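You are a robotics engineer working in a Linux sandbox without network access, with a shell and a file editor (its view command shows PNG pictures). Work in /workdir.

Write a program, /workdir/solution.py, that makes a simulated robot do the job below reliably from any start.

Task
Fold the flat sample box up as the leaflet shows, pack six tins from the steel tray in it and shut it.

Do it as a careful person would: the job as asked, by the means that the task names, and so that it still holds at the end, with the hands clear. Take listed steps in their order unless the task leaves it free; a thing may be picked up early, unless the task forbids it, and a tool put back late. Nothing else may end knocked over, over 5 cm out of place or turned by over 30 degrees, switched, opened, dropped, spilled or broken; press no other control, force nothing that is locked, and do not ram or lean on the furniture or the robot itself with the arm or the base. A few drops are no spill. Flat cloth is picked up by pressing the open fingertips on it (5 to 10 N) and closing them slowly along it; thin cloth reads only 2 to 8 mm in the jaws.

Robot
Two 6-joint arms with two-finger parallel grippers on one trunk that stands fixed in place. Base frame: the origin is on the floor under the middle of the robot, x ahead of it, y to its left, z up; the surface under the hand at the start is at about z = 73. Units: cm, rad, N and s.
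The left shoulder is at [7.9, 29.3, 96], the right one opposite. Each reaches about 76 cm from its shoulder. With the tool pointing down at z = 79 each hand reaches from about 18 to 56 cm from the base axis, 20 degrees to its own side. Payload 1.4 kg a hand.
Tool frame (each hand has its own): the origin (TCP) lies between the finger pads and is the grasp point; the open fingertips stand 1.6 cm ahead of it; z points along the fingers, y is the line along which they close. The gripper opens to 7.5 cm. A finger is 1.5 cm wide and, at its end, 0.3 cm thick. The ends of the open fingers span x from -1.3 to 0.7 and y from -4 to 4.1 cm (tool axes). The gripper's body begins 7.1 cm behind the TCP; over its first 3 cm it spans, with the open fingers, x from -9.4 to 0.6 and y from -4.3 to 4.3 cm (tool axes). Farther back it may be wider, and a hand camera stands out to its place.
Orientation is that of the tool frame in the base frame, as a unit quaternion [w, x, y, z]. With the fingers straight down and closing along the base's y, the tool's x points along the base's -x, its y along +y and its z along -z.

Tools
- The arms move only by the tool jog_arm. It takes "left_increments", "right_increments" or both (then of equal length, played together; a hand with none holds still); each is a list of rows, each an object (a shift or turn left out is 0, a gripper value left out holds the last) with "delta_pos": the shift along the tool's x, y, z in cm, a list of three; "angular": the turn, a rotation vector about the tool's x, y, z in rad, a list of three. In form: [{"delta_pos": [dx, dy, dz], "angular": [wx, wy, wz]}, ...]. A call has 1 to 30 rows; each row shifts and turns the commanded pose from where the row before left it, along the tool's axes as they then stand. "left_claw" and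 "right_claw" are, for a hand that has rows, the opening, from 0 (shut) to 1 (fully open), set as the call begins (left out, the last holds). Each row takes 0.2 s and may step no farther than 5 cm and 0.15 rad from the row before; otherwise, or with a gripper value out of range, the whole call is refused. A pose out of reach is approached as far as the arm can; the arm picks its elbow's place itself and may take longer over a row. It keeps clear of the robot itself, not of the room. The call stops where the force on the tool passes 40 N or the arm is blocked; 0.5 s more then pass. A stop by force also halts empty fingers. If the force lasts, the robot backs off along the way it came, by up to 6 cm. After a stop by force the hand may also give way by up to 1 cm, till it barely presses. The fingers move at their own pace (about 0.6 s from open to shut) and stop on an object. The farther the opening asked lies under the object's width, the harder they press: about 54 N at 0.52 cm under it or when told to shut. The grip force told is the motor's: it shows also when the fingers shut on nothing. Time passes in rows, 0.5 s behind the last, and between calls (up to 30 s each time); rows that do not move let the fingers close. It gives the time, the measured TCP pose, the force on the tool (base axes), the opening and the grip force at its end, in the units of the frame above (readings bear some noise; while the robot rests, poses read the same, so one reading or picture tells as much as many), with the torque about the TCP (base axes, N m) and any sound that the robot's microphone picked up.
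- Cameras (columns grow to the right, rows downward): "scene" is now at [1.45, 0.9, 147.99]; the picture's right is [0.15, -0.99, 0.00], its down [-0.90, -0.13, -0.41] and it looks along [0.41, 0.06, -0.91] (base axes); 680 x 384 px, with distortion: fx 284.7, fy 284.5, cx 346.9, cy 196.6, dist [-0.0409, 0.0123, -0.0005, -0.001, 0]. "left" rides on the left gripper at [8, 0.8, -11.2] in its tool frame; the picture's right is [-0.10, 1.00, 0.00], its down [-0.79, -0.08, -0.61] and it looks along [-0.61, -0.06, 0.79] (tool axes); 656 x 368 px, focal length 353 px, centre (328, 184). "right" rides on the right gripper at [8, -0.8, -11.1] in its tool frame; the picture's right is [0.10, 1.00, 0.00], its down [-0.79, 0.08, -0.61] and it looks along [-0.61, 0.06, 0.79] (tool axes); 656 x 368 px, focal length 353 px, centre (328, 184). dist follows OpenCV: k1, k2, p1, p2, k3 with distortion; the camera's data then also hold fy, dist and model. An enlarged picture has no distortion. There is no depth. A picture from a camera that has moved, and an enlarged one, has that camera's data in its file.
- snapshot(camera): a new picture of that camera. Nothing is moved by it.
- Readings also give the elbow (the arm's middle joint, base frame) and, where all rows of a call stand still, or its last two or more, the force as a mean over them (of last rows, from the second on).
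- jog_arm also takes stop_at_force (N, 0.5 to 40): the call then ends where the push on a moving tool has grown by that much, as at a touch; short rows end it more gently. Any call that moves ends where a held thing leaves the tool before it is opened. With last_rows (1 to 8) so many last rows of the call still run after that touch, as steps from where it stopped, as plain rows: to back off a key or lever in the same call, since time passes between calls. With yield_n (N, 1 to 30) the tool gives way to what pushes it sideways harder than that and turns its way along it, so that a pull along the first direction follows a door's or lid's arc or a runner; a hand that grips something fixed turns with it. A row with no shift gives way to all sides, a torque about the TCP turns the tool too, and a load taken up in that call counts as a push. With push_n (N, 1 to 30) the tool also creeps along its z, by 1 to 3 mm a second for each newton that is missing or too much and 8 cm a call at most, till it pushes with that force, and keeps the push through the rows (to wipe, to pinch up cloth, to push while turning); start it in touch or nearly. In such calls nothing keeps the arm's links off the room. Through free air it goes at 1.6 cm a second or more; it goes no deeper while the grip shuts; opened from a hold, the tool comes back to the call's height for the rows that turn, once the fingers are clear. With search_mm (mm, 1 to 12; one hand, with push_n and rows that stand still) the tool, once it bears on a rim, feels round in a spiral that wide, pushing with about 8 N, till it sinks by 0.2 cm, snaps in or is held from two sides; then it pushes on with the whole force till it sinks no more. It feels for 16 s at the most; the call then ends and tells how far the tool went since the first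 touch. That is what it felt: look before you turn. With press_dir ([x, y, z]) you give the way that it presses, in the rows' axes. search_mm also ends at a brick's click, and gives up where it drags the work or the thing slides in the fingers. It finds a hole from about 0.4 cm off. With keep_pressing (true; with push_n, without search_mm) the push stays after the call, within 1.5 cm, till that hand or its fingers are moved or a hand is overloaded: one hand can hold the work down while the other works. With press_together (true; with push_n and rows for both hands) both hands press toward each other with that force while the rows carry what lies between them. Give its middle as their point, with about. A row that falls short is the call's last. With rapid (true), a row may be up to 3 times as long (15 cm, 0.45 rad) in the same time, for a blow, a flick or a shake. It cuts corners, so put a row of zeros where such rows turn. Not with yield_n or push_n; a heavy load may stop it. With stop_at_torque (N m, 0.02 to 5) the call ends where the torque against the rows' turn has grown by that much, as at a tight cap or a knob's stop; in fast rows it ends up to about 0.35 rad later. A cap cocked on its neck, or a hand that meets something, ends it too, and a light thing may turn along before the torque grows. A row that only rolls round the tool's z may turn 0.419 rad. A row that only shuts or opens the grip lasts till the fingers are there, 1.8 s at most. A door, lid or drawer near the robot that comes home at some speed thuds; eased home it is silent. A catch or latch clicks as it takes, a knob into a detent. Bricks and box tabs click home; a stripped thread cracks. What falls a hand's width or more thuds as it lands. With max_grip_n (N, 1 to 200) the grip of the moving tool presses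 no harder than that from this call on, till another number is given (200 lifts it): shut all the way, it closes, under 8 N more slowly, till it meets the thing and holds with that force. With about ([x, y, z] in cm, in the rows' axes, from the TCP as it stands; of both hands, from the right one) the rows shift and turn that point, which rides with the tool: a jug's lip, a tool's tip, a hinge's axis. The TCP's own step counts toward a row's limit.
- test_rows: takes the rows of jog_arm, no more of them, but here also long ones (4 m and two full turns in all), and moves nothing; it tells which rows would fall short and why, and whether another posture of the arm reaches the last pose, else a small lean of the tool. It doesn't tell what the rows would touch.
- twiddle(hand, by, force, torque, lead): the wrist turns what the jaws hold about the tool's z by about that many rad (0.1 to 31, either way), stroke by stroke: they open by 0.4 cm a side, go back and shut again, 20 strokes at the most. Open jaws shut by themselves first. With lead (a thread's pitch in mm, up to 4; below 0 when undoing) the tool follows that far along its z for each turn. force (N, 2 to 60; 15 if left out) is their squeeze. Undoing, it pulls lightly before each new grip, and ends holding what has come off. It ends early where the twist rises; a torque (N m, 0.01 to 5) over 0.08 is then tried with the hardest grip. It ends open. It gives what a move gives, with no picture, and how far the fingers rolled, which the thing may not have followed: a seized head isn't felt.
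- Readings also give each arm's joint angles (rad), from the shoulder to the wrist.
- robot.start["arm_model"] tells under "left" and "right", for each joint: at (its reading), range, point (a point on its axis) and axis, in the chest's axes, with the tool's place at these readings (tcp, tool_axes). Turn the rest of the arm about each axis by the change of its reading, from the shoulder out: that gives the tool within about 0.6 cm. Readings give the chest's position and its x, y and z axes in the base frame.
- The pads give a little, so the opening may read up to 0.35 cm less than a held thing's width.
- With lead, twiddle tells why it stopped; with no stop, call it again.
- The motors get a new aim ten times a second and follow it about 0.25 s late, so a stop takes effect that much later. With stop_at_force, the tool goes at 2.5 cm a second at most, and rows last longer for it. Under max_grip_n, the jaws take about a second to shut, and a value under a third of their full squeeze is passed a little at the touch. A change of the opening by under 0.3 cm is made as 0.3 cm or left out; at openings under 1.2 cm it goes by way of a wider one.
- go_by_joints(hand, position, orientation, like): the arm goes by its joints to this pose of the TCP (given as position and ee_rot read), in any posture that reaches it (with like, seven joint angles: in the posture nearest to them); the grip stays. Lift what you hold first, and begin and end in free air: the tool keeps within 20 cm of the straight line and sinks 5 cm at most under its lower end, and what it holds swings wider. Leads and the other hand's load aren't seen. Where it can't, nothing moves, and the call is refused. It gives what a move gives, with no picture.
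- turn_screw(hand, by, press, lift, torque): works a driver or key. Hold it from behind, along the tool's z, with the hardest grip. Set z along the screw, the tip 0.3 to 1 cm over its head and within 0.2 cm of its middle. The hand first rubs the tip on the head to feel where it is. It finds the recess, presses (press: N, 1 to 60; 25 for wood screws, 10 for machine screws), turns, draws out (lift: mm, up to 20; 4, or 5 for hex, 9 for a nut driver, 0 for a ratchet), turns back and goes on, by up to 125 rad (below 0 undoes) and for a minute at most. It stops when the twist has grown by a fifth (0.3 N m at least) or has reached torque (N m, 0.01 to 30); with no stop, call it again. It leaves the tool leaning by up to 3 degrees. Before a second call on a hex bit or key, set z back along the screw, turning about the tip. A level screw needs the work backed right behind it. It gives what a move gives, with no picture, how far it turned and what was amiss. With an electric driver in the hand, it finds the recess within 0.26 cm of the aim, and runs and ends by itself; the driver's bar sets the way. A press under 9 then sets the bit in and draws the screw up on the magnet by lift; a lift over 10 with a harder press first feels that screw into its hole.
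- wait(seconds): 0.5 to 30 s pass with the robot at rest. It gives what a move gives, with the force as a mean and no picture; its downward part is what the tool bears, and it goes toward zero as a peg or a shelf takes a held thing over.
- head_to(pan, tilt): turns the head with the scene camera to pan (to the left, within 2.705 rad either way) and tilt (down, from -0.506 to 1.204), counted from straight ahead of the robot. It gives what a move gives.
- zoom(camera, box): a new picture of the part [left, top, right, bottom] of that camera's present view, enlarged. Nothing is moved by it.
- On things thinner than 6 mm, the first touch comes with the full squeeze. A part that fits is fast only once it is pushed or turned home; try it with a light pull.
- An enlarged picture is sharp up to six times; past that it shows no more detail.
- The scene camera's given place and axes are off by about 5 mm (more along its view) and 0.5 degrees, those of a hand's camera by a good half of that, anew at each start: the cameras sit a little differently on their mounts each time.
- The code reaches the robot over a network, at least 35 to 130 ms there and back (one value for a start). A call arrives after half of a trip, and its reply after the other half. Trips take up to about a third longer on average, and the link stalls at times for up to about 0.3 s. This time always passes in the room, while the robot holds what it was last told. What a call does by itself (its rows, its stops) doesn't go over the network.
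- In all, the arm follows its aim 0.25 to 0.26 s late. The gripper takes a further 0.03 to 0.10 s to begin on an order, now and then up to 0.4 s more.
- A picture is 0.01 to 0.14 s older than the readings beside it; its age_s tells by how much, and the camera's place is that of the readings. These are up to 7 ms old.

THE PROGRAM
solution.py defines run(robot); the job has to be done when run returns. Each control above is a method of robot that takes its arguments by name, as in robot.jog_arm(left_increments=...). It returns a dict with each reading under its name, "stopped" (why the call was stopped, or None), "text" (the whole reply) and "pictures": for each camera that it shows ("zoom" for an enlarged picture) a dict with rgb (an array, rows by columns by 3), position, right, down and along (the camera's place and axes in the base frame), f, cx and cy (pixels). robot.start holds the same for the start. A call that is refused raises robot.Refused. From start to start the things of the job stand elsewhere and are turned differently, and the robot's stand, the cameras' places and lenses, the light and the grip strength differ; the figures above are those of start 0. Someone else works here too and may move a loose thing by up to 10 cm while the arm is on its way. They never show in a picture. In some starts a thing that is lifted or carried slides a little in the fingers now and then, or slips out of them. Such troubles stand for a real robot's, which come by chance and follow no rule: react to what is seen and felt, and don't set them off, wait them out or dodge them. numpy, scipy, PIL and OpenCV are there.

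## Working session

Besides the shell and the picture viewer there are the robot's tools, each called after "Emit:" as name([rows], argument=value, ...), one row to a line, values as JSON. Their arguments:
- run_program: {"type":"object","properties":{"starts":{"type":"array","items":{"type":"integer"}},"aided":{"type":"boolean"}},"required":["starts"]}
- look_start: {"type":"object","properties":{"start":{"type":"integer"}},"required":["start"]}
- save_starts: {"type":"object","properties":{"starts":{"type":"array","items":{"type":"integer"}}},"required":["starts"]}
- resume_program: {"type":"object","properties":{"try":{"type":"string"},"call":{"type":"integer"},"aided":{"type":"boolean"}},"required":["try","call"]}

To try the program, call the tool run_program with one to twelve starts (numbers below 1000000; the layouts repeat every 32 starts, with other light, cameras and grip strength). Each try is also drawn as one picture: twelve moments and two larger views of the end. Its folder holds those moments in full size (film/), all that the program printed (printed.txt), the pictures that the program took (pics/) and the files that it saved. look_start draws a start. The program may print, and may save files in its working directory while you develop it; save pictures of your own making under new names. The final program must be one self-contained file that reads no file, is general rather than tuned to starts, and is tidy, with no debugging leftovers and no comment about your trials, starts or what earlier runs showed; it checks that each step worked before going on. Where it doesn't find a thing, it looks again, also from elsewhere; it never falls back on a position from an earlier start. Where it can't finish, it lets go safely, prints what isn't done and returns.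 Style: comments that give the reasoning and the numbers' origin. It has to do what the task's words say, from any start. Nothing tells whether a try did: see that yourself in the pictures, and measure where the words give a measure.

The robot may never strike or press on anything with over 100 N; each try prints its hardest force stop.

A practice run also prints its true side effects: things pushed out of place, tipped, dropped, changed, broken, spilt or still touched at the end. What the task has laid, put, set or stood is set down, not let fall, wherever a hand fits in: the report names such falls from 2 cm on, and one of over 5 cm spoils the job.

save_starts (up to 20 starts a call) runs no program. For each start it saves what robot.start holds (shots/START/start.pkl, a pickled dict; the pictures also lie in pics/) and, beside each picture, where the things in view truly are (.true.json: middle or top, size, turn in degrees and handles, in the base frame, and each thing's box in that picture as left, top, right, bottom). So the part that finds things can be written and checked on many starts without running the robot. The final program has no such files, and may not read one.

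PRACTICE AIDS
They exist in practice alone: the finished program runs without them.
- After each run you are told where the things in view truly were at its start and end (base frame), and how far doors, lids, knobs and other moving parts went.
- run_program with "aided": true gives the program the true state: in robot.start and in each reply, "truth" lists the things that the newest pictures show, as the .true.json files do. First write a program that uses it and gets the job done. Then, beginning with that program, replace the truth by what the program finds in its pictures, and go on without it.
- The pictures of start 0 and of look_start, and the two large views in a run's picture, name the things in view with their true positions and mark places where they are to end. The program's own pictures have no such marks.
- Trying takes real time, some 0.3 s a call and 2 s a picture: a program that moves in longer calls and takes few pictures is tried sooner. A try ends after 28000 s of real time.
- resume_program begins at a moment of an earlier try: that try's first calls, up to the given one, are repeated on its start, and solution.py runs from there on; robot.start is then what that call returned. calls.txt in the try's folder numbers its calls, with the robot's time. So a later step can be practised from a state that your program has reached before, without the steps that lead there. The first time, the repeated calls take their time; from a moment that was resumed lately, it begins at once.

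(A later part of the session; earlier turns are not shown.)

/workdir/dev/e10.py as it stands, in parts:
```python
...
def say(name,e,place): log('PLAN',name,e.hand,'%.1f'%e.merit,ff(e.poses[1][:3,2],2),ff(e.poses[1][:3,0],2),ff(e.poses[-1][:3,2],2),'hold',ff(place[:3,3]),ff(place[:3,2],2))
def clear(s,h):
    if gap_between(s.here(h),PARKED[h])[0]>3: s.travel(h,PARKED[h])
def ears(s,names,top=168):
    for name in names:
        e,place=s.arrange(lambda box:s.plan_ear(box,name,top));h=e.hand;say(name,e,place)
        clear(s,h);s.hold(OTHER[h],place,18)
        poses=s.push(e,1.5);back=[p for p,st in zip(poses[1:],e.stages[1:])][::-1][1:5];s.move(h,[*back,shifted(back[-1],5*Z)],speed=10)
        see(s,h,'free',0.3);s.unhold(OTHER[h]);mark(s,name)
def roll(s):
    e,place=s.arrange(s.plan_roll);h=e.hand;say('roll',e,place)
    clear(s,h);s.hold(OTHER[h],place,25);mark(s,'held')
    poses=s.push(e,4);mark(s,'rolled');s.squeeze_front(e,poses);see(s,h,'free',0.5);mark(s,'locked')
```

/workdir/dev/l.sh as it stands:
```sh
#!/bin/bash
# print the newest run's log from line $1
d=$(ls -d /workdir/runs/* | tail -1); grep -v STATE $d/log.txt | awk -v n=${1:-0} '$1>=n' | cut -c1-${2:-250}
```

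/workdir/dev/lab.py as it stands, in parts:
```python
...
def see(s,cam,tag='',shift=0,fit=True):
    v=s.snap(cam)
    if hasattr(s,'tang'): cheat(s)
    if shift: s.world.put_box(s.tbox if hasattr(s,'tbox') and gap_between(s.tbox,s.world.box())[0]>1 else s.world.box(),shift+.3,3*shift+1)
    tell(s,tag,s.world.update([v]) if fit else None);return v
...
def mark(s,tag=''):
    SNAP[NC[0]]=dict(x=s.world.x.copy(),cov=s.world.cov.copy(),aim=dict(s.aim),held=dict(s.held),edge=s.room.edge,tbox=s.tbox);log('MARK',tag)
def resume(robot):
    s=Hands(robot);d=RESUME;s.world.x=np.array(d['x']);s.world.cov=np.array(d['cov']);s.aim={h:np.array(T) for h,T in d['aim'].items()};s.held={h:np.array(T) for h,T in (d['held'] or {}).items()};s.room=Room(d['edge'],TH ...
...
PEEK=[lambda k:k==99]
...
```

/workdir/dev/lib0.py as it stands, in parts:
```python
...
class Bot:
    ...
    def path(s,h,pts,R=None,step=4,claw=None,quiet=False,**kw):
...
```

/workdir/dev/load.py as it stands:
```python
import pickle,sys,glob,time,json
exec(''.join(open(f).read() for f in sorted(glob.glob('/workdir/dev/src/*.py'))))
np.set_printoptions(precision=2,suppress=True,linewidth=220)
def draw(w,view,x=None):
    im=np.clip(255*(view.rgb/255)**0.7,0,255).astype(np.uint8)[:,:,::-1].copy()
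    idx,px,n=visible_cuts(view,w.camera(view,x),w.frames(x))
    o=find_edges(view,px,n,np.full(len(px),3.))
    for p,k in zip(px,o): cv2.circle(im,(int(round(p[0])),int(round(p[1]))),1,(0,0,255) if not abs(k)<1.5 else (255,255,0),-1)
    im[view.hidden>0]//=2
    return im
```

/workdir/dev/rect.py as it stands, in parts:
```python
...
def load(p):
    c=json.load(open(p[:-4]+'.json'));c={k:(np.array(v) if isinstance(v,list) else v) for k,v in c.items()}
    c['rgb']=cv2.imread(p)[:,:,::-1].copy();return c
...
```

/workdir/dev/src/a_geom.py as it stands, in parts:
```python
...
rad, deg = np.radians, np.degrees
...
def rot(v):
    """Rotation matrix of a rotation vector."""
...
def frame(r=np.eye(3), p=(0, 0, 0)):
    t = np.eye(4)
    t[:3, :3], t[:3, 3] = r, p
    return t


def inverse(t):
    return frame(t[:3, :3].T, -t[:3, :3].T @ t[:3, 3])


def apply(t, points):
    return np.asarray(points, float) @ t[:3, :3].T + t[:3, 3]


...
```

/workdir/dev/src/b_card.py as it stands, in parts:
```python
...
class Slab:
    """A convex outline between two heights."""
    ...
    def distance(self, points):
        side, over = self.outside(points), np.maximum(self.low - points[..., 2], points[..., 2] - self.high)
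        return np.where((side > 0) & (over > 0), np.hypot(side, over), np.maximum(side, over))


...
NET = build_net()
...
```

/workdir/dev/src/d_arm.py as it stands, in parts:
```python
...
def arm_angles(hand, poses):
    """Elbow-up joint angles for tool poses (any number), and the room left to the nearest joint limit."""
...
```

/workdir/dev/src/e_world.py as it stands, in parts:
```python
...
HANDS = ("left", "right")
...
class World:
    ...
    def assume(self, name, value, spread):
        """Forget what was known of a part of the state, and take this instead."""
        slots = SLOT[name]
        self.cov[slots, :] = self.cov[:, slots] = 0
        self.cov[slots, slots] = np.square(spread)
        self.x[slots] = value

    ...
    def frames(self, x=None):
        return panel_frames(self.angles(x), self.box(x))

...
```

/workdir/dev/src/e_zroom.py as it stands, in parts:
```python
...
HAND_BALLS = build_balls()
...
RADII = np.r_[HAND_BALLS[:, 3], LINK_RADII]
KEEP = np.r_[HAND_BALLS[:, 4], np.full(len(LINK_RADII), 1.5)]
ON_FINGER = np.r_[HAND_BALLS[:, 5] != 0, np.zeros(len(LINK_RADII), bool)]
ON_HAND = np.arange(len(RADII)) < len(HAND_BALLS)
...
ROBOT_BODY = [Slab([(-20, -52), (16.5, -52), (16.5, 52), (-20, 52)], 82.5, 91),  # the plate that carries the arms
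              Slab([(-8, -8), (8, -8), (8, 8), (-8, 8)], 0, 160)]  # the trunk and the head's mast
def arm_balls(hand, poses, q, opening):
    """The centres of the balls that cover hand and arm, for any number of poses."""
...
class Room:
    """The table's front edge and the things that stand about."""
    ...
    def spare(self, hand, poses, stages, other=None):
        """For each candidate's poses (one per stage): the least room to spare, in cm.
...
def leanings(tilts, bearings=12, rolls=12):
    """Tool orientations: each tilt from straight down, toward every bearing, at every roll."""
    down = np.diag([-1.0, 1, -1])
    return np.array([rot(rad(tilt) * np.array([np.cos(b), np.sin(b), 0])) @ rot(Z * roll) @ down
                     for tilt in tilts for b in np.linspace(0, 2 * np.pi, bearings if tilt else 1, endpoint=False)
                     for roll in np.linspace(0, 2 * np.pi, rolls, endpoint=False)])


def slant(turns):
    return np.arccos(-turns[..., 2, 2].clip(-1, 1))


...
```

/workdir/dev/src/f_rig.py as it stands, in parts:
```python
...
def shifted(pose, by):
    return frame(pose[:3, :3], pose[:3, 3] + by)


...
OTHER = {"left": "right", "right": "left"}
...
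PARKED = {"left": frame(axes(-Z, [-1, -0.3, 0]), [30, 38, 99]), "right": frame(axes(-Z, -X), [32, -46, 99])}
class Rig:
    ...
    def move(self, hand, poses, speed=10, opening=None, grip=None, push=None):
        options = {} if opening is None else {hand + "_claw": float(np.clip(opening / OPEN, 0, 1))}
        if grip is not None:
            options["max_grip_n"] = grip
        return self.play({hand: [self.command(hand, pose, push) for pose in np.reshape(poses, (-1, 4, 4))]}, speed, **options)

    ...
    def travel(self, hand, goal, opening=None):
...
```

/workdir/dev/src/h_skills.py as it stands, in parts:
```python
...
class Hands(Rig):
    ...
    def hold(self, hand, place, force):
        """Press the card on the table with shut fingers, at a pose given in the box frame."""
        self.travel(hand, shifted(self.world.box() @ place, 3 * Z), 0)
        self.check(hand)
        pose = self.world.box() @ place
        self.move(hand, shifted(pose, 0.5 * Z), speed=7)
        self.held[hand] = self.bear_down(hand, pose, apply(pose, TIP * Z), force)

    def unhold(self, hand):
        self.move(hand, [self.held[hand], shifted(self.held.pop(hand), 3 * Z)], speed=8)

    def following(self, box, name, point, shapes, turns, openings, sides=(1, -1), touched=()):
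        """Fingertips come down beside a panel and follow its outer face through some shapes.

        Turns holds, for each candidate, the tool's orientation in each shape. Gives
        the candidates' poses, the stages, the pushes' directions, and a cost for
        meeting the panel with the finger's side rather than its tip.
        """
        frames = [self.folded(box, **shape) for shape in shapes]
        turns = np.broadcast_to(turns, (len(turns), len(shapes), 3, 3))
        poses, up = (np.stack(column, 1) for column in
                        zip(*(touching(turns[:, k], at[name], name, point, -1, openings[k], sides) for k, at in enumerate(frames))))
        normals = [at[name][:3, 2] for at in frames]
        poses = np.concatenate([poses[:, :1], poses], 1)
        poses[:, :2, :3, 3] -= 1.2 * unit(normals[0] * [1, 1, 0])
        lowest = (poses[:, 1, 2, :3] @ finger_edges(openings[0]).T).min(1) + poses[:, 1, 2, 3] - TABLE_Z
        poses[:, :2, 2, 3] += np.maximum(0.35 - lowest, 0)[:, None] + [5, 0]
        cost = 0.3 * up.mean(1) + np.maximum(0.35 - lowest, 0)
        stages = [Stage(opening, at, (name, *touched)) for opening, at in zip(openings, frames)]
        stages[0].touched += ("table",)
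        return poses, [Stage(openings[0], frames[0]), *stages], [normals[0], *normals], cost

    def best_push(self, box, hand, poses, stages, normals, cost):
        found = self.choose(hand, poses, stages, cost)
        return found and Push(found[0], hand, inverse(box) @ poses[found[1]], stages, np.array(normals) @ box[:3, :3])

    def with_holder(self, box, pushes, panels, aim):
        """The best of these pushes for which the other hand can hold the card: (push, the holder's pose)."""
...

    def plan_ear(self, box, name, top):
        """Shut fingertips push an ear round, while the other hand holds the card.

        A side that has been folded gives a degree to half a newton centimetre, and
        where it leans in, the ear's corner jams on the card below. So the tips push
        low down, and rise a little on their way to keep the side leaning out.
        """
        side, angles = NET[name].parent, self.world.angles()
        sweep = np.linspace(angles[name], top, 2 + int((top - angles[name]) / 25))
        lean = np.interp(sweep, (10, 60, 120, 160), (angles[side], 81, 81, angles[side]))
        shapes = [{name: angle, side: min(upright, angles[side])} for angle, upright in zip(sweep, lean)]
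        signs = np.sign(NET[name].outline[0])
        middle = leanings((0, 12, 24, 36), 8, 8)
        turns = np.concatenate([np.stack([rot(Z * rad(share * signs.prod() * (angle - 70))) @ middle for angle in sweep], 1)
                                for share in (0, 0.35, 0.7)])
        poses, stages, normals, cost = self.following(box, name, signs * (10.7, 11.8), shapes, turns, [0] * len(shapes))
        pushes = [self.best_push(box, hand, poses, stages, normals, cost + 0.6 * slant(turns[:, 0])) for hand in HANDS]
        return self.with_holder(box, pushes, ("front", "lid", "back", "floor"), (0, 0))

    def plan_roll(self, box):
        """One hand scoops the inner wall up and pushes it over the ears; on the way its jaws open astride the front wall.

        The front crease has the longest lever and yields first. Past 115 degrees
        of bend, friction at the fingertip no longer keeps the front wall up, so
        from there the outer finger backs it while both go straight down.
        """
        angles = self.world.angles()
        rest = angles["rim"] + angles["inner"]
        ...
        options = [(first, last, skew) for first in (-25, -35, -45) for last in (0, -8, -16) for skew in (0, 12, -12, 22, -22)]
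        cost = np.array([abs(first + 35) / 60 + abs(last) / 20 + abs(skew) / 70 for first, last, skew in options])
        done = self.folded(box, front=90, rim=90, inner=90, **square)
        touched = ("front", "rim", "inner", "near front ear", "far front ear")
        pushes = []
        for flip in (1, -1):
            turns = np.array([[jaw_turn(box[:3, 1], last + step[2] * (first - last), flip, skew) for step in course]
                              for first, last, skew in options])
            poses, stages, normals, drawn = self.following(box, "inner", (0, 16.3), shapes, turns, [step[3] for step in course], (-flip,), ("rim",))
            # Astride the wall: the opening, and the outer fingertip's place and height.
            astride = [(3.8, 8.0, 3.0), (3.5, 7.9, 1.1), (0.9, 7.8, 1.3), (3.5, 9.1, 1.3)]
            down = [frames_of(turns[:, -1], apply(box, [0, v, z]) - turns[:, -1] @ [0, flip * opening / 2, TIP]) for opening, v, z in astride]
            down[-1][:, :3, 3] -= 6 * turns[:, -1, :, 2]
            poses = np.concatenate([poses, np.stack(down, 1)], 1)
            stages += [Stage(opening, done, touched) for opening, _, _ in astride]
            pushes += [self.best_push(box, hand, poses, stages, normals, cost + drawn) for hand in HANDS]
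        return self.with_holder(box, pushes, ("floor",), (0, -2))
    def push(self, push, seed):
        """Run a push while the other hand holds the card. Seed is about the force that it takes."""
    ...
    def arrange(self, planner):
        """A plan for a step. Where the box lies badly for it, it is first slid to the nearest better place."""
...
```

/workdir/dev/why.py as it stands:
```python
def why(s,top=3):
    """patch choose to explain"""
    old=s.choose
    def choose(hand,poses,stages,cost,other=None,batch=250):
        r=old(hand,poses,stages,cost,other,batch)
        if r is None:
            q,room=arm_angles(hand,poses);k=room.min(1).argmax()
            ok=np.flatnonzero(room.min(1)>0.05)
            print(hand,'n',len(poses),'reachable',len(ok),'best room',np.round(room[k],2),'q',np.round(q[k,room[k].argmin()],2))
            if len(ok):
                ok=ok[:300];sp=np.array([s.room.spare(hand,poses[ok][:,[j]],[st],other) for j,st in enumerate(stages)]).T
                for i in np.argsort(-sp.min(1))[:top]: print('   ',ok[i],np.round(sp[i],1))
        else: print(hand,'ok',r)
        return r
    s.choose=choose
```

```bash
cd /workdir; dev/l.sh 277 200 | grep -vE " l tip" | head -80
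```

```text
277 PLAN far back ear right -0.2 0.16,0.13,-0.98 0.08,0.99,0.15 0.16,0.13,-0.98 hold -0.5,9.7,2.0 0.11,-0.24,-0.97
278 r tip -7.0,-20.3,24.3 z -0.00,0.01,-1.00 e 0.1,-0.1,-0.1 F 4,-3,0 M 0.06,0.00,-0.03 w 7.49 0
280 LOOK check True 71/76 box 37.3,-25.4,0.0,-0.0,0.0,5.4 true 37.8,-25.9,5.0 {'rim': (8, 7.3), 'inner': (14, 13.5), 'far': (86, 86.0), 'far front ear': (-14, -13.7), 'far back ear': (-15, None), 'nea
285 r tip 13.8,-10.9,6.2 z 0.16,0.13,-0.98 e -0.2,-0.1,0.1 F -3,1,2 M -0.02,0.02,0.03 w 3.01 0
286 LOOK check True 27/28 box 37.2,-25.4,-0.0,0.0,-0.0,5.6 true 37.8,-25.9,5.0 {'rim': (8, 7.3), 'inner': (14, 13.5), 'far': (86, 86.0), 'far front ear': (-14, -13.7), 'far back ear': (-15, -14.0), 'n
287 r tip 13.7,-10.8,1.0 z 0.15,0.13,-0.98 e -0.1,0.1,-0.0 F -4,1,1 M 0.00,0.05,-0.02 w 0.0 0
288 r tip 10.2,-11.8,1.0 z 0.14,0.14,-0.98 e 0.1,0.1,-0.1 F 6,-2,-3 M -0.01,0.09,-0.02 w 0.0 0
289 PEEK 37.8,-25.9,5.0 {'far back ear': 15.5, 'rim': 7.3, 'inner': 13.5, 'far front ear': -13.7}
290 r tip 9.0,-12.1,1.4 z 0.17,0.13,-0.98 e 0.5,-0.1,-0.0 F 6,-3,-3 M -0.03,0.07,-0.04 w 0.0 0
291 r tip 8.0,-11.7,1.9 z 0.22,0.10,-0.97 e 1.8,-1.0,0.2 F 6,-5,-2 M 0.09,0.02,0.06 w 0.0 0
292 r tip 7.4,-11.5,1.9 z 0.19,0.10,-0.98 e 2.6,-1.8,0.2 F 4,-4,1 M -0.03,-0.11,-0.03 w 0.0 0
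293 r tip 7.1,-11.2,1.7 z 0.18,0.11,-0.98 e 3.1,-2.3,0.1 F 5,-8,5 M -0.06,0.06,-0.04 w 0.0 0
294 PEEK 37.5,-25.7,4.0 {'far back ear': 26.7, 'front': 2.0, 'rim': 7.3, 'inner': 13.5, 'back': -8.4, 'far front ear': -13.7}
295 r tip 6.1,-10.1,1.7 z 0.18,0.07,-0.98 e 3.8,-3.6,-0.1 F 5,-13,6 M 0.10,0.05,0.10 w 0.0 0
296 r tip 5.7,-9.5,1.7 z 0.17,0.09,-0.98 e 4.0,-4.4,-0.5 F 8,-15,5 M -0.17,0.16,-0.00 w 0.0 0
297 r tip 5.3,-8.7,1.8 z 0.15,0.12,-0.98 e 3.8,-4.4,-0.8 F 4,-14,4 M -0.15,-0.05,-0.07 w 0.0 0
298 r tip 5.2,-6.8,1.9 z 0.16,0.13,-0.98 e 4.0,-4.4,-0.7 F 6,-21,6 M 0.24,0.15,0.13 w 0.0 0
299 PEEK 36.0,-22.7,2.0 {'far back ear': 40.8, 'front': 2.2, 'rim': 7.3, 'inner': 13.5, 'back': -9.9, 'far front ear': -13.7, 'far': 103.3}
300 r tip 5.9,-5.0,1.8 z 0.16,0.13,-0.98 e 4.1,-4.5,-0.5 F 3,-22,11 M 0.45,0.12,0.23 w 0.0 0
301 r tip 7.4,-3.3,1.3 z 0.16,0.13,-0.98 e 4.2,-4.3,-0.4 F 2,-22,11 M 0.55,0.13,0.35 w 0.0 0
302 PEEK 36.1,-20.9,5.0 {'front': 2.2, 'far back ear': 43.2, 'rim': 7.3, 'inner': 13.5, 'far': 101.8, 'back': -9.5, 'far front ear': -13.7}
303 r tip 6.5,-10.8,6.6 z 0.15,0.13,-0.98 e -0.2,-0.1,-0.1 F 1,1,-3 M -0.08,-0.00,-0.02 w 0.0 0
304 LOOK free True 39/41 box 35.7,-20.9,-0.0,0.0,-0.0,4.3 true 36.0,-20.9,5.0 {'rim': (8, 7.3), 'inner': (14, 13.5), 'far': (86, None), 'far front ear': (-14, -13.7), 'far back ear': (21, 21.0), 'near
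305 MARK far back ear
305 PLAN near back ear right -0.2 -0.14,0.16,-0.98 0.09,0.99,0.15 -0.14,0.16,-0.98 hold 2.8,9.7,2.0 -0.02,-0.26,-0.97
306 r tip -5.5,-24.9,24.3 z -0.00,0.00,-1.00 e 0.1,-0.2,-0.1 F 3,-0,-1 M -0.02,-0.01,-0.07 w 0.0 0
308 LOOK check True 93/94 box 36.0,-21.9,0.0,-0.0,0.0,4.2 true 36.6,-22.3,4.0 {'rim': (8, 7.3), 'inner': (14, 13.5), 'far': (86, 86.3), 'far front ear': (-15, -13.7), 'far back ear': (21, None), 'near
313 r tip -13.7,-11.8,5.9 z -0.15,0.16,-0.98 e -0.2,-0.1,0.2 F -0,-0,-0 M 0.01,0.04,0.05 w 0.0 0
314 LOOK check False 6/9 box 36.0,-21.9,0.0,0.0,0.0,4.2 true 36.6,-22.3,4.0 {'rim': (8, 7.3), 'inner': (14, 13.5), 'far': (86, 86.3), 'far front ear': (-14, -13.7), 'far back ear': (21, None), 'near':
315 r tip -13.6,-12.1,0.9 z -0.14,0.15,-0.98 e -0.1,-0.3,0.1 F -0,1,2 M 0.02,0.05,0.02 w 0.0 0
316 r tip -9.7,-12.0,1.0 z -0.13,0.16,-0.98 e -0.4,-0.2,-0.0 F -4,0,2 M -0.03,-0.07,0.08 w 0.0 0
317 PEEK 36.6,-22.3,4.0 {'near back ear': 16.9, 'rim': 7.3, 'inner': 13.5, 'far front ear': -13.7, 'near': 93.3}
318 r tip -7.8,-11.6,1.6 z -0.13,0.16,-0.98 e -0.4,-0.2,0.0 F -4,1,1 M 0.01,0.01,0.02 w 0.0 0
319 r tip -6.3,-10.0,1.9 z -0.14,0.15,-0.98 e -0.6,-0.3,-0.1 F -3,-0,1 M -0.08,0.03,0.08 w 0.0 0
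320 PEEK 36.6,-22.3,4.0 {'near back ear': 67.8, 'rim': 7.3, 'inner': 13.5, 'far front ear': -13.6, 'near': 90.6}
321 r tip -5.0,-8.1,2.1 z -0.13,0.16,-0.98 e -0.2,-0.4,-0.1 F -4,1,1 M -0.07,-0.01,0.06 w 0.0 0
322 r tip -5.4,-6.3,2.0 z -0.14,0.16,-0.98 e -0.1,-0.4,-0.1 F 3,-2,-1 M -0.07,0.04,0.09 w 0.0 0
323 PEEK 36.6,-22.3,4.0 {'near back ear': 118.2, 'rim': 7.3, 'inner': 13.5, 'far front ear': -13.6, 'near': 80.2, 'far': 86.3}
324 r tip -6.5,-4.5,1.9 z -0.13,0.16,-0.98 e -0.2,-0.3,-0.1 F 2,-3,-1 M -0.05,0.08,0.01 w 0.0 0
325 r tip -7.7,-3.4,1.7 z -0.13,0.16,-0.98 e -0.1,-0.4,-0.0 F 3,-2,-2 M -0.01,0.06,0.03 w 0.0 0
326 PEEK 36.6,-22.3,4.0 {'near back ear': 162.4, 'near': 76.1, 'rim': 7.3, 'inner': 13.5, 'far front ear': -13.6, 'far': 86.3}
327 r tip -6.2,-10.0,6.9 z -0.14,0.16,-0.98 e -0.2,-0.1,-0.0 F 1,-2,-4 M 0.00,-0.07,0.01 w 0.0 0
328 LOOK free True 68/69 box 36.2,-22.1,0.0,0.0,0.0,4.2 true 36.6,-22.3,4.0 {'rim': (8, 7.3), 'inner': (14, 13.5), 'far': (86, 86.3), 'far front ear': (-14, -13.6), 'far back ear': (21, None), 'near':
329 MARK near back ear
329 PLAN far front ear left -0.6 0.12,-0.58,-0.81 -0.81,0.42,-0.42 0.56,-0.18,-0.81 hold -0.6,-10.0,1.9 0.00,-0.00,-1.00
331 r tip -0.8,-10.1,3.4 z -0.01,0.00,-1.00 e -0.2,-0.1,0.1 F -1,0,-0 M -0.00,0.09,-0.09 w 0.0 0
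332 LOOK check True 47/49 box 35.9,-22.0,-0.0,0.0,0.0,4.1 true 36.6,-22.3,4.0 {'rim': (8, None), 'inner': (14, None), 'far': (86, 86.3), 'far front ear': (-14, None), 'far back ear': (21, 21.0), 'near
333 r tip -0.9,-10.1,1.0 z 0.00,0.00,-1.00 e -0.2,-0.1,0.2 F -0,-1,1 M 0.01,-0.00,-0.03 w 0.0 0
334 r tip -0.8,-10.1,0.4 z 0.00,0.00,-1.00 e -0.2,-0.1,0.2 F -2,-0,6 M -0.04,0.04,-0.02 w 0.0 0
335 r tip -0.8,-10.1,0.3 z -0.00,0.01,-1.00 e -1.0,-0.1,0.7 F -2,1,18 M -0.08,0.06,0.01 w 0.0 0
337 LOOK check True 67/73 box 35.8,-21.7,-0.0,0.0,0.0,4.1 true 36.6,-22.3,4.0 {'rim': (8, None), 'inner': (14, None), 'far': (86, 86.3), 'far front ear': (-14, -13.6), 'far back ear': (21, 21.0), 'nea
340 PEEK 36.6,-22.3,4.0 {'far front ear': 10.8, 'near back ear': 83.5, 'inner': 13.5, 'rim': 7.3, 'far back ear': 21.0}
343 PEEK 36.6,-22.3,4.0 {'far front ear': 53.1, 'rim': 7.3, 'inner': 13.5, 'near back ear': 83.5, 'far back ear': 21.0}
346 PEEK 36.6,-22.3,4.0 {'far front ear': 102.8, 'near back ear': 83.5, 'rim': 7.3, 'far': 78.5, 'inner': 13.5}
349 PEEK 36.6,-22.3,4.0 {'far front ear': 149.7, 'far': 78.6, 'near back ear': 83.5, 'far back ear': 21.0, 'rim': 7.3}
351 LOOK free True 60/89 box 36.2,-22.1,0.0,0.0,0.0,5.3 true 36.6,-22.3,4.0 {'rim': (8, 7.3), 'inner': (14, 13.5), 'far': (86, None), 'far front ear': (77, 76.2), 'far back ear': (21, 21.0), 'near': (
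352 r tip -1.4,-10.0,3.5 z -0.00,0.01,-1.00 e -0.3,-0.1,0.0 F 1,0,-2 M 0.01,-0.05,-0.03 w 0.0 0
352 MARK far front ear
352 PLAN near front ear left -0.7 -0.04,-0.41,-0.91 0.08,0.91,-0.41 -0.04,-0.41,-0.91 hold -0.6,-9.9,1.9 0.00,-0.00,-1.00
354 r tip -0.8,-10.0,3.5 z 0.00,0.00,-1.00 e -0.1,-0.1,0.2 F -4,-0,2 M 0.00,-0.06,-0.01 w 0.0 0
355 LOOK check True 35/39 box 36.0,-22.0,-0.0,0.0,0.0,4.2 true 36.6,-22.3,4.0 {'rim': (8, None), 'inner': (14, None), 'far': (79, 78.6), 'far front ear': (77, None), 'far back ear': (21, 21.0), 'near'
356 r tip -0.6,-10.1,0.9 z -0.00,0.01,-1.00 e -0.0,-0.2,0.1 F 0,0,3 M 0.00,0.04,0.05 w 0.0 0
357 r tip -0.8,-10.2,0.4 z -0.00,0.01,-1.00 e -0.1,-0.2,0.3 F -3,0,7 M -0.00,-0.01,0.01 w 0.0 0
358 r tip -0.8,-10.2,0.3 z -0.00,0.00,-1.00 e -0.9,-0.1,0.7 F 2,0,20 M -0.04,0.08,-0.00 w 0.0 0
360 LOOK check True 53/55 box 36.1,-22.2,0.0,-0.0,-0.0,4.5 true 36.6,-22.3,4.0 {'rim': (8, None), 'inner': (14, 13.5), 'far': (78, None), 'far front ear': (77, None), 'far back ear': (21, 21.0), 'near
363 PEEK 36.6,-22.3,4.0 {'near front ear': 10.2, 'near back ear': 83.4, 'far back ear': 21.0, 'rim': 7.4, 'inner': 13.5}
366 PEEK 36.6,-22.3,4.0 {'near front ear': 46.7, 'near back ear': 83.4, 'rim': 7.4, 'inner': 13.5, 'far back ear': 21.0}
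369 PEEK 36.6,-22.3,4.0 {'near front ear': 108.1, 'near back ear': 83.4, 'rim': 7.4, 'near': 90.2, 'inner': 13.5}
372 PEEK 36.6,-22.3,4.0 {'near front ear': 158.0, 'near': 77.9, 'near back ear': 83.4, 'far back ear': 20.9, 'rim': 7.4}
374 LOOK free True 64/75 box 36.1,-22.2,0.0,-0.0,-0.0,4.6 true 36.6,-22.3,4.0 {'rim': (8, 7.4), 'inner': (14, 13.5), 'far': (78, None), 'far front ear': (77, None), 'far back ear': (21, 20.9), 'near':
375 r tip -0.8,-9.8,3.4 z -0.00,0.00,-1.00 e -0.1,-0.1,-0.1 F 0,-1,-3 M 0.01,-0.04,-0.00 w 0.0 0
375 MARK near front ear
```

```bash
cd /workdir && python3 - <<'E'
p='dev/src/h_skills.py';s=open(p).read()
s=s.replace("sides=(1, -1), touched=()):","sides=(1, -1), touched=(), care=0.03):")
s=s.replace("cost = 0.3 * up.mean(1) + np","cost = (care * up).sum(1) + np")
s=s.replace("shapes, turns, [0] * len(shapes))\n        pushes","shapes, turns, [0] * len(shapes),\n                                                      care=np.where(sweep < 55, 0.2, 0.02))\n        pushes")
open(p,'w').write(s)
E
cat > dev/plan3.py <<'E'
import sys;sys.path.insert(0,'dev')
from load import *
exec(open('dev/why.py').read())
class R: start=pickle.load(open('shots/10/start.pkl','rb'))
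def ff(v,n=1): return ','.join('%.*f'%(n,x) for x in np.ravel(v))
def rect(c,yaw,a,b): return [np.array(c)+rot(Z*rad(yaw))[:2,:2]@[i*a,j*b] for i,j in((1,1),(-1,1),(-1,-1),(1,-1))]
THINGS={'tray':Slab(rect([43,11.9],65,12,8),73,75.7),'leaflet':Slab(rect([68,-22],0,7,19),73,100)}
s=Hands(R);s.room=Room(25,THINGS)
for k,v in dict(near=80,far=86,rim=7.3,inner=13.5).items(): s.world.assume(k,v,1)
E=['far back ear','near back ear','far front ear','near front ear']
for n in E: s.world.assume(n,-14,1)
B=frame(rot(Z*rad(5)),[37.3,-25.4,73])
for n in E:
  p=s.plan_ear(B,n,160);print(n,p and (p[0].hand,round(p[0].merit,1),[ff(T[:3,2],2) for T in p[0].poses[1::3]],ff(p[0].poses[1][:3,0],2),ff(p[1][:3,3])))
  s.world.assume(n,82,1)
why(s)
print(s.plan_roll(frame(rot(Z*rad(4.6)),[36.1,-22.2,73])))
print(s.plan_roll(B))
E
python3 dev/plan3.py
```

```text
far back ear ('right', np.float64(-1.8), ['0.02,0.21,-0.98', '0.02,0.21,-0.98', '0.02,0.21,-0.98'], '0.09,0.97,0.21', '-3.0,4.8,2.0')
near back ear ('right', np.float64(-1.7), ['-0.26,0.31,-0.91', '-0.26,0.31,-0.91', '-0.26,0.31,-0.91'], '-0.59,0.70,0.41', '0.5,10.1,2.0')
far front ear ('left', np.float64(-2.1), ['0.38,-0.45,-0.81', '0.38,-0.45,-0.81', '0.38,-0.45,-0.81'], '0.17,0.89,-0.42', '-2.9,-9.5,1.9')
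near front ear ('left', np.float64(-1.7), ['-0.05,-0.59,-0.81', '-0.05,-0.59,-0.81', '-0.05,-0.59,-0.81'], '0.07,0.81,-0.59', '2.0,-5.4,1.9')
left n 45 reachable 18 best room [0.83 0.84 0.8  0.75 0.68 0.62 0.55 0.5  0.47 0.46 0.44 0.45 0.49 0.54] q [1.   0.93 1.33 0.47 1.78 1.09]
    7 [ 2.2  1.8  1.7  2.5  2.8  2.7  1.3 -0.2  0.4  1.1  2.3  0.5  0.6  2.2]
    25 [ 3.2  0.2  2.1  3.4  3.2  2.5  1.  -0.5  0.3  1.1  2.4  0.6  0.7  4.9]
    12 [ 2.2  1.8  1.7  2.5  2.8  2.7  1.2 -0.5  0.2  1.   2.3  0.5  0.6  1.9]
right ok (np.float64(-1.9808122115854194), np.int64(0))
left n 45 reachable 9 best room [0.12 0.12 0.15 0.16 0.18 0.19 0.18 0.16 0.16 0.16 0.17 0.17 0.16 0.21] q [ 0.96  0.56  2.51 -0.78  1.56 -1.94]
    13 [ 0.2  0.2  0.6  1.1  1.6  1.9  1.2 -0.5  0.2  0.9  1.1 -0.8 -1.3  0.8]
    28 [ 0.7  0.7  0.9  1.1  1.5  2.   0.9 -0.6  0.1  0.9  1.1 -0.8 -1.3  0.8]
    43 [ 0.6 -0.4  0.8  0.9  1.1  1.5  0.8 -0.7  0.1  0.9  1.1 -0.8 -1.3  0.8]
right n 45 reachable 0 best room [-0.13 -0.13 -0.17 -0.21 -0.27 -0.33 -0.4  -0.44 -0.47 -0.48 -0.49 -0.49 -0.45 -0.38] q [ 0.7   0.41  2.33  0.4   1.92 -2.55]
left n 9660 reachable 1207 best room [0.71 0.71 0.71 0.71] q [ 1.06  0.83  1.87 -0.29  1.58  1.05]
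    1075 [-3.6 -3.6 -3.6 -3.6]
    1076 [-3.6 -3.6 -3.6 -3.6]
    1351 [-3.8 -3.8 -3.8 -3.8]
None
left n 45 reachable 9 best room [0.75 0.76 0.72 0.66 0.59 0.51 0.43 0.38 0.34 0.32 0.3  0.31 0.36 0.43] q [1.01 1.07 1.04 0.61 1.79 1.11]
    9 [ 1.4  1.4  1.6  1.8  2.   2.2  1.3 -0.2  0.3  1.1  0.6  0.4  0.5  0.3]
    39 [ 1.2  0.7  1.4  1.5  1.8  2.   0.8 -0.5  0.3  1.1  0.6  0.4  0.5  0.3]
    14 [ 1.4  1.4  1.6  1.8  2.   2.2  1.2 -0.5  0.2  0.9  2.2  0.4  0.5  0.1]
right ok (np.float64(-1.9688207854365547), np.int64(0))
left n 45 reachable 8 best room [0.15 0.15 0.17 0.18 0.2  0.2  0.19 0.18 0.17 0.17 0.17 0.17 0.17 0.21] q [ 0.99  0.62  2.36 -0.69  1.59 -1.91]
    36 [ 0.7  0.7  1.1  1.5  1.9  2.   0.8 -0.5  0.3  1.1  1.4  0.4  0.2  1.9]
    41 [ 0.7  0.7  1.1  1.5  1.9  2.1  0.8 -0.6  0.1  1.   1.6  0.5  0.3  1.7]
    13 [ 0.7  0.7  1.1  1.5  1.9  2.2  1.2 -0.5  0.2  0.9  1.1 -0.8 -1.3  1.8]
right n 45 reachable 0 best room [-0.24 -0.24 -0.27 -0.31 -0.37 -0.44 -0.52 -0.56 -0.59 -0.6  -0.62 -0.62 -0.58 -0.53] q [ 0.54  0.46  2.16  0.64  1.82 -2.68]
left n 9660 reachable 709 best room [0.62 0.62 0.62 0.62] q [ 1.07  0.92  1.67 -0.19  1.59  1.06]
    1352 [-3.3 -2.6 -2.6 -2.6]
    1075 [-3.3 -3.6 -3.6 -3.6]
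    1351 [-3.6 -3.1 -3.1 -3.1]
None
```

```bash
cd /workdir && cat >> dev/why.py <<'E'
def worst(s,hand,pose,stage):
    q=arm_angles(hand,pose)[0];b=arm_balls(hand,pose,q,stage.opening);out=[]
    for name,p in NET.items():
        g=np.where(ON_FINGER&(name in stage.touched),9,p.distance(apply(inverse(stage.frames[name]),b)))-RADII-KEEP;out.append((round(g.min(),2),name,int(g.argmin())))
    for name,sl in list(s.room.things.items())+[('table',s.room.table),('plate',ROBOT_BODY[0])]:
        g=sl.distance(b)-RADII-KEEP
        if name=='plate': g=np.where(ON_HAND,g,99)
        out.append((round(g.min(),2),name,int(g.argmin())))
    return [(float(a),n,(np.round(HAND_BALLS[k,[0,2,5]],1).tolist() if k<len(HAND_BALLS) else 'link')) for a,n,k in sorted(out)[:2]]
def why2(s,n=3):
    old=s.choose
    def choose(hand,poses,stages,cost,other=None,batch=250):
        r=old(hand,poses,stages,cost,other,batch)
        if other is None:
            q,room=arm_angles(hand,poses);ok=np.flatnonzero(room.min(1)>0.05);print(hand,'reachable',len(ok),'min cost all',cost.min().round(2),'result',r)
            for i in ok[np.argsort(cost[ok])[:n]]:
                sp=np.array([s.room.spare(hand,poses[[i]][:,[j]],[st])[0] for j,st in enumerate(stages)]);j=sp.argmin()
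                print('  ',i,round(cost[i],2),np.round(poses[i,1,:3,2],2),np.round(poses[i,1,:3,0],2),np.round(sp,1),j,worst(s,hand,poses[i,j],stages[j]))
        return r
    s.choose=choose
E
python3 - <<'E'
s=open('/workdir/dev/plan3.py').read()
s=s.replace("for n in E:\n  p=","why2(s)\nfor n in E:\n  p=").replace("why(s)\n","").replace("print(s.plan_roll(frame(rot(Z*rad(4.6)),[36.1,-22.2,73])))\n","")
open('/workdir/dev/plan3.py','w').write(s)
E
python3 dev/plan3.py
```

```text
left reachable 0 min cost all 0.25 result None
right reachable 182 min cost all 0.25 result (np.float64(-1.830940504133716), np.int64(14))
   141 0.98 [ 0.    0.59 -0.81] [0.71 0.57 0.42] [-2.5 -2.5  0.3  0.5  0.8  1.   1.   0.7  0.4] 0 [(-2.52, 'leaflet', [8.1, -12.4, 0.0]), (2.16, 'far back ear', [-2.6, -0.4, -1.0])]
   138 1.8 [ 0.    0.59 -0.81] [-0.   -0.81 -0.59] [1.8 1.7 0.3 0.4 0.8 1.  1.  0.8 0.5] 2 [(0.28, 'back', [0.5, 1.4, 1.0]), (0.47, 'lid', [0.5, 1.4, 1.0])]
   137 1.87 [ 0.    0.59 -0.81] [-0.71 -0.57 -0.42] [-1.3 -2.   0.3  0.6  0.9  1.   1.   0.9  0.4] 1 [(-2.02, 'leaflet', 'link'), (0.41, 'table', [0.5, 1.4, -1.0])]
far back ear ('right', np.float64(-1.8), ['0.02,0.21,-0.98', '0.02,0.21,-0.98', '0.02,0.21,-0.98'], '0.09,0.97,0.21', '-3.0,4.8,2.0')
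left reachable 0 min cost all 0.25 result None
right reachable 304 min cost all 0.25 result (np.float64(-1.7091357354311105), np.int64(87))
   542 0.38 [ 0.5   0.3  -0.81] [0.69 0.42 0.59] [-5.8 -9.  -3.2  0.6  0.8  1.   1.   0.8 -1.6] 1 [(-9.02, 'plate', [-4.4, -16.6, 0.0]), (0.2, 'table', [-0.6, 1.4, 1.0])]
   543 0.38 [ 0.5   0.3  -0.81] [0.12 0.9  0.42] [-5.  -6.2  0.1  0.6  0.9  1.   1.  -0.7 -1.4] 1 [(-6.15, 'plate', [-4.4, -16.6, 0.0]), (0.31, 'table', [-0.6, 1.4, -1.0])]
   333 0.39 [ 0.39  0.11 -0.91] [0.88 0.25 0.41] [-5.1 -7.9 -4.2 -1.5  1.   1.1  1.1  0.2 -0.7] 1 [(-7.89, 'plate', [-4.4, -16.6, 0.0]), (0.34, 'table', [-0.6, 1.4, 1.0])]
near back ear ('right', np.float64(-1.7), ['-0.26,0.31,-0.91', '-0.26,0.31,-0.91', '-0.26,0.31,-0.91'], '-0.59,0.70,0.41', '0.5,10.1,2.0')
left reachable 7 min cost all 0.25 result (np.float64(-2.07075326067834), np.int64(182))
   169 1.34 [-0.   -0.59 -0.81] [-0.71 -0.57  0.42] [ 0.1  0.2  0.3  0.1  0.1  0.8  0.8 -0.2 -0.3] 8 [(-0.3, 'far', [-3.6, -2.1, -1.0]), (0.55, 'floor', [-0.6, 1.4, 1.0])]
   173 2.01 [-0.   -0.59 -0.81] [ 0.71  0.57 -0.42] [-1.4 -1.4  0.4  0.4  0.8  1.   1.   0.7  0.5] 0 [(-1.4, 'leaflet', [8.1, -12.4, 0.0]), (3.6, 'far front ear', [-1.9, 0.3, -1.0])]
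   182 2.26 [ 0.42 -0.42 -0.81] [ 0.1   0.9  -0.42] [2.7 0.6 0.4 0.4 0.7 1.  1.  0.8 0.5] 3 [(0.38, 'inner', [0.5, 1.4, -1.0]), (0.45, 'rim', [0.5, 1.4, -1.0])]
right reachable 164 min cost all 0.25 result (np.float64(-1.4901992816674643), np.int64(107))
   107 1.33 [-0.   -0.41 -0.91] [ 0.71 -0.65  0.29] [0.2 0.2 0.3 0.6 1.  1.1 1.1 0.9 0.6] 0 [(0.16, 'leaflet', [8.1, -12.4, 0.0]), (2.22, 'far front ear', [-1.2, 0.9, 1.0])]
   43 1.42 [-0.   -0.21 -0.98] [ 0.71 -0.69  0.15] [-0.1 -0.1  0.5  0.7  1.1  1.2  1.2  1.   0.7] 0 [(-0.11, 'leaflet', [8.1, -12.4, 0.0]), (2.5, 'far front ear', [-1.2, 0.9, 1.0])]
   35 1.61 [-0.15 -0.15 -0.98] [ 0.71 -0.71 -0.  ] [-2.  -2.   0.6  0.8  1.1  1.3  1.3  1.1  0.7] 0 [(-1.96, 'leaflet', [8.1, -12.4, 0.0]), (2.54, 'far front ear', [-0.6, 1.4, 1.0])]
far front ear ('left', np.float64(-2.1), ['0.38,-0.45,-0.81', '0.38,-0.45,-0.81', '0.38,-0.45,-0.81'], '0.17,0.89,-0.42', '-2.9,-9.5,1.9')
left reachable 45 min cost all 0.25 result (np.float64(-1.6934575863834653), np.int64(174))
   124 0.65 [ 0.41 -0.   -0.91] [ 0.91 -0.    0.41] [-5.7 -8.1 -7.2 -5.4 -3.7 -2.7 -2.1 -0.7 -0.5] 1 [(-8.12, 'plate', [-4.4, -16.6, 0.0]), (1.22, 'table', [0.5, 1.4, 1.0])]
   381 0.71 [ 0.57 -0.16 -0.81] [0.27 0.96 0.  ] [-5.3 -8.2 -7.1 -4.9 -3.  -1.5 -0.2 -0.7 -0.6] 1 [(-8.21, 'plate', [-4.4, -16.6, 0.0]), (1.22, 'table', [0.5, 1.4, 1.0])]
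   189 0.91 [ 0.59 -0.   -0.81] [0.57 0.71 0.42] [ -7.2 -10.   -8.9  -6.9  -5.6  -4.9  -2.4  -0.8  -0.7] 1 [(-10.05, 'plate', [-4.4, -16.6, 0.0]), (1.32, 'table', [0.5, 1.4, 1.0])]
right reachable 300 min cost all 0.25 result (np.float64(-1.9962362034040417), np.int64(2))
   514 0.25 [ 0.39  0.1  -0.91] [ 0.8  -0.53  0.29] [-5.6 -7.6 -5.8 -2.4  1.   1.1  1.2  1.   0.8] 1 [(-7.58, 'plate', [-4.4, -16.6, 0.0]), (1.15, 'table', [0.5, 1.4, -1.0])]
   578 0.38 [ 0.57  0.14 -0.81] [ 0.72 -0.55  0.42] [ -7.2 -10.   -8.8  -5.1  -0.7   0.3   0.6   0.9   0.7] 1 [(-10.03, 'plate', [-4.4, -16.6, 0.0]), (1.22, 'table', [0.5, 1.4, 1.0])]
   378 0.38 [ 0.57 -0.16 -0.81] [ 0.36 -0.83  0.42] [ -6.8 -10.   -6.4  -3.2  -0.    0.3   0.5   0.7   0.4] 1 [(-9.99, 'plate', [-4.4, -16.6, 0.0]), (1.18, 'table', [-0.0, 1.4, -1.0])]
near front ear ('left', np.float64(-1.7), ['-0.05,-0.59,-0.81', '-0.05,-0.59,-0.81', '-0.05,-0.59,-0.81'], '0.07,0.81,-0.59', '2.0,-5.4,1.9')
left reachable 9 min cost all 0.78 result None
   39 1.8 [ 0.43 -0.62 -0.66] [-0.9  -0.34 -0.26] [ 1.2  0.7  1.4  1.5  1.8  2.   0.8 -0.5  0.3  1.1  0.6  0.4  0.5  0.3] 7 [(-0.48, 'front', [-0.0, 1.4, 1.0]), (2.47, 'plate', [8.1, -12.4, 0.0])]
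   42 1.93 [ 0.27 -0.67 -0.69] [-0.96 -0.23 -0.15] [ 3.   0.4  2.1  3.2  3.1  2.3  0.8 -0.6  0.1  1.   2.3  0.5  0.6  3. ] 7 [(-0.59, 'front', [0.5, 0.9, 1.0]), (2.49, 'far front ear', [-1.2, 0.9, 1.0])]
   44 2.2 [ 0.43 -0.62 -0.66] [-0.9  -0.34 -0.26] [ 1.2  0.7  1.4  1.5  1.8  2.   0.8 -0.6  0.1  0.9  2.2  0.4  0.5  0.1] 7 [(-0.63, 'front', [0.5, 0.9, 1.0]), (2.41, 'plate', [8.1, -12.4, 0.0])]
right reachable 24 min cost all 0.78 result (np.float64(-1.9688207854365547), np.int64(0))
   32 1.13 [ 0.27 -0.67 -0.69] [-0.96 -0.23 -0.15] [ 1.   0.4  2.1  3.2  3.1  2.3  0.9 -0.5  0.4  1.1  2.3  0.4  0.6  3.5] 7 [(-0.52, 'front', [0.5, 1.4, 1.0]), (2.65, 'far front ear', [-1.2, 0.9, 1.0])]
   15 1.16 [ 0.05 -0.57 -0.82] [-1.   -0.09  0.  ] [ 0.3  1.3  2.1  3.4  3.2  2.6  1.1 -0.3  0.4  1.2  2.4  0.5  0.7  6.7] 7 [(-0.27, 'front', [-0.6, 1.4, 1.0]), (2.48, 'far front ear', [-1.2, 0.9, 1.0])]
   34 1.4 [ 0.43 -0.62 -0.66] [-0.9  -0.34 -0.26] [ 1.2  0.7  1.4  1.5  1.8  2.   0.9 -0.5  0.4  1.1  2.2  0.3  0.5  0.5] 7 [(-0.5, 'front', [0.5, 1.4, 1.0]), (2.52, 'plate', [8.1, -12.4, 0.0])]
left reachable 8 min cost all 0.78 result None
   36 1.69 [ 0.27 -0.67 -0.69] [0.96 0.23 0.15] [ 0.7  0.7  1.1  1.5  1.9  2.   0.8 -0.5  0.3  1.1  1.4  0.4  0.2  1.9] 7 [(-0.52, 'front', [0.5, 1.4, -1.0]), (1.82, 'near front ear', [-1.9, 0.3, -1.0])]
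   41 2.09 [ 0.27 -0.67 -0.69] [0.96 0.23 0.15] [ 0.7  0.7  1.1  1.5  1.9  2.1  0.8 -0.6  0.1  1.   1.6  0.5  0.3  1.7] 7 [(-0.62, 'front', [-1.2, 0.9, -1.0]), (1.56, 'near front ear', [-1.9, 0.3, -1.0])]
   38 3.03 [ 0.43 -0.62 -0.66] [0.9  0.34 0.26] [ 1.6  0.4  1.7  2.   2.2  2.3  0.8 -0.6  0.3  1.   0.6 -1.3 -1.5  2.2] 12 [(-1.5, 'near', [-7.6, -5.6, 1.0]), (-0.08, 'front', [-7.6, -8.3, 0.0])]
right reachable 0 min cost all 0.78 result None
None
```

```bash
cd /workdir && python3 - <<'E'
p='dev/src/h_skills.py';s=open(p).read()
a=s.index('    def plan_ear(');b=s.index('    def plan_roll(')
new='''    def plan_ear(self, box, names, top):
        """Shut fingertips push one of a side's ears round, while the other hand holds the card.

        A folded side is soft: a push at the ear's top leans it in by 14 degrees,
        and the ear's corner then jams on the card below. So the first ear is pushed
        low down, on a rising way. Once it is folded, it props the side for the second.
        """
        side, angles = NET[names[0]].parent, self.world.angles()
        middle, pushes = leanings((0, 12, 24, 36), 8, 8), []
        for name in names:
            sweep = np.r_[np.linspace(angles[name], top, 2 + int((top - angles[name]) / 25)), 130, 100, 68]
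            lean = np.r_[np.interp(sweep[:-3], (10, 50, 90, 130), (angles[side], 80, 80, 86)), 92, 94, 92]
            shapes = [{name: angle, side: upright} for angle, upright in zip(sweep, lean)]
            signs = np.sign(NET[name].outline[0])
            turns = np.concatenate([np.stack([rot(Z * rad(share * signs.prod() * (angle - 70))) @ middle for angle in sweep], 1)
                                    for share in (0, 0.35, 0.7)])
            care = np.where(sweep < 55, 0.2 if len(names) > 1 else 0.02, 0.01)
            poses, stages, normals, cost = self.following(box, name, signs * (10.9, 12.1), shapes, turns, [0] * len(shapes), care=care)
            pushes += [self.best_push(box, hand, poses, stages, normals[:-3], cost + 0.6 * slant(turns[:, 0])) for hand in HANDS]
        return self.with_holder(box, pushes, ("front", "lid", "back", "floor"), (0, 0))

'''
s=s[:a]+new+s[b:]
s=s.replace('[step[3] for step in course], (-flip,), ("rim",))','[step[3] for step in course], (-flip,), ("rim", "front"))')
open(p,'w').write(s)
p='dev/e10.py';s=open(p).read()
a=s.index('def ears(');b=s.index('def roll(')
s=s[:a]+'''def ears(s,sides,top=162):
  for side in sides:
    for _ in range(3):
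        names=[n for n in (side+' back ear',side+' front ear') if s.world.angles()[n]<70]
        if not names: break
        e,place=s.arrange(lambda box:s.plan_ear(box,names,top));h=e.hand;name=e.stages[1].touched[0];say(name,e,place)
        clear(s,h);s.hold(OTHER[h],place,18)
        poses=s.push(e,1.5);s.move(h,[*poses[-3:],shifted(poses[-1],5*Z)],speed=8)
        see(s,h,'free',0.3);s.unhold(OTHER[h]);mark(s,name)
'''+s[b:]
open(p,'w').write(s)
E
cat > dev/e14.py <<'E'
def main(robot,S):
    s=resume(robot);S.append(s);PEEK[0]=lambda k:k in(3,8)
    ears(s,['far','near'])
    PEEK[0]=lambda k:True
    roll(s)
    s.travel('left',PARKED['left']);clear(s,'right');see(s,'scene','free');mark(s,'end')
E
python3 - <<'E'
s=open('/workdir/dev/plan3.py').read()
a=s.index('why2(s)')
s=s[:a]+'''
for side in('far','near'):
  names=[side+' back ear',side+' front ear']
  while names:
    t=time.time();p=s.plan_ear(B,names,160);n=p[0].stages[1].touched[0];print(n,p and (p[0].hand,round(p[0].merit,1),[ff(T[:3,2],2) for T in p[0].poses[1::3]],ff(p[0].poses[1][:3,0],2),ff(p[1][:3,3])),time.time()-t)
    s.world.assume(n,82,1);names.remove(n)
why2(s,1)
print(s.plan_roll(B))
'''
open('/workdir/dev/plan3.py','w').write(s)
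E
python3 dev/plan3.py
```

```text
far back ear ('right', np.float64(-1.7), ['0.04,0.41,-0.91', '0.04,0.41,-0.91', '0.04,0.41,-0.91', '0.04,0.41,-0.91'], '-0.08,-0.91,-0.41', '-5.5,9.6,1.9') 1.6983346939086914
far front ear ('left', np.float64(-0.6), ['0.38,-0.45,-0.81', '0.38,-0.45,-0.81', '0.38,-0.45,-0.81', '0.38,-0.45,-0.81'], '-0.91,-0.02,-0.42', '-3.1,-4.9,1.9') 1.0349090099334717
near front ear ('left', np.float64(-1.5), ['-0.04,-0.41,-0.91', '-0.04,-0.41,-0.91', '-0.04,-0.41,-0.91', '-0.04,-0.41,-0.91'], '0.08,0.91,-0.41', '-3.1,-9.9,1.9') 1.4313080310821533
near back ear ('right', np.float64(-0.1), ['0.00,0.00,-1.00', '0.00,0.00,-1.00', '0.00,0.00,-1.00', '0.00,0.00,-1.00'], '-0.18,0.98,0.00', '-2.0,10.1,2.0') 0.4711155891418457
left reachable 9 min cost all 0.78 result (np.float64(-1.7622258877643515), np.int64(42))
   39 1.8 [ 0.43 -0.62 -0.66] [-0.9  -0.34 -0.26] [1.2 0.7 1.4 1.5 1.8 2.  2.3 2.5 2.6 1.5 0.6 0.4 0.5 0.3] 13 [(0.32, 'plate', [8.1, -12.4, 0.0]), (6.31, 'table', [0.5, 1.4, 1.0])]
right reachable 24 min cost all 0.78 result (np.float64(-0.8101398517651957), np.int64(32))
   32 1.13 [ 0.27 -0.67 -0.69] [-0.96 -0.23 -0.15] [1.  0.4 2.1 3.3 3.6 3.8 3.2 2.6 2.7 2.7 2.3 0.4 0.6 3.5] 11 [(0.42, 'floor', [0.5, 1.4, -1.0]), (0.72, 'table', [0.5, 1.4, 1.0])]
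left reachable 8 min cost all 0.78 result (np.float64(-1.856984563186685), np.int64(36))
   36 1.69 [ 0.27 -0.67 -0.69] [0.96 0.23 0.15] [0.7 0.7 1.1 1.5 1.9 2.  1.9 1.7 1.6 1.6 1.4 0.4 0.2 1.9] 12 [(0.21, 'near', [-7.6, -5.6, 1.0]), (0.63, 'floor', [-0.6, 1.4, -1.0])]
right reachable 0 min cost all 0.78 result None
(<load.Push object at 0x7f6981bdf750>, array([[-1.  ,  0.09,  0.  , -3.1 ],
       [ 0.09,  1.  ,  0.  , -4.95],
       [ 0.  ,  0.  , -1.  ,  1.9 ],
       [ 0.  ,  0.  ,  0.  ,  1.  ]]))
```

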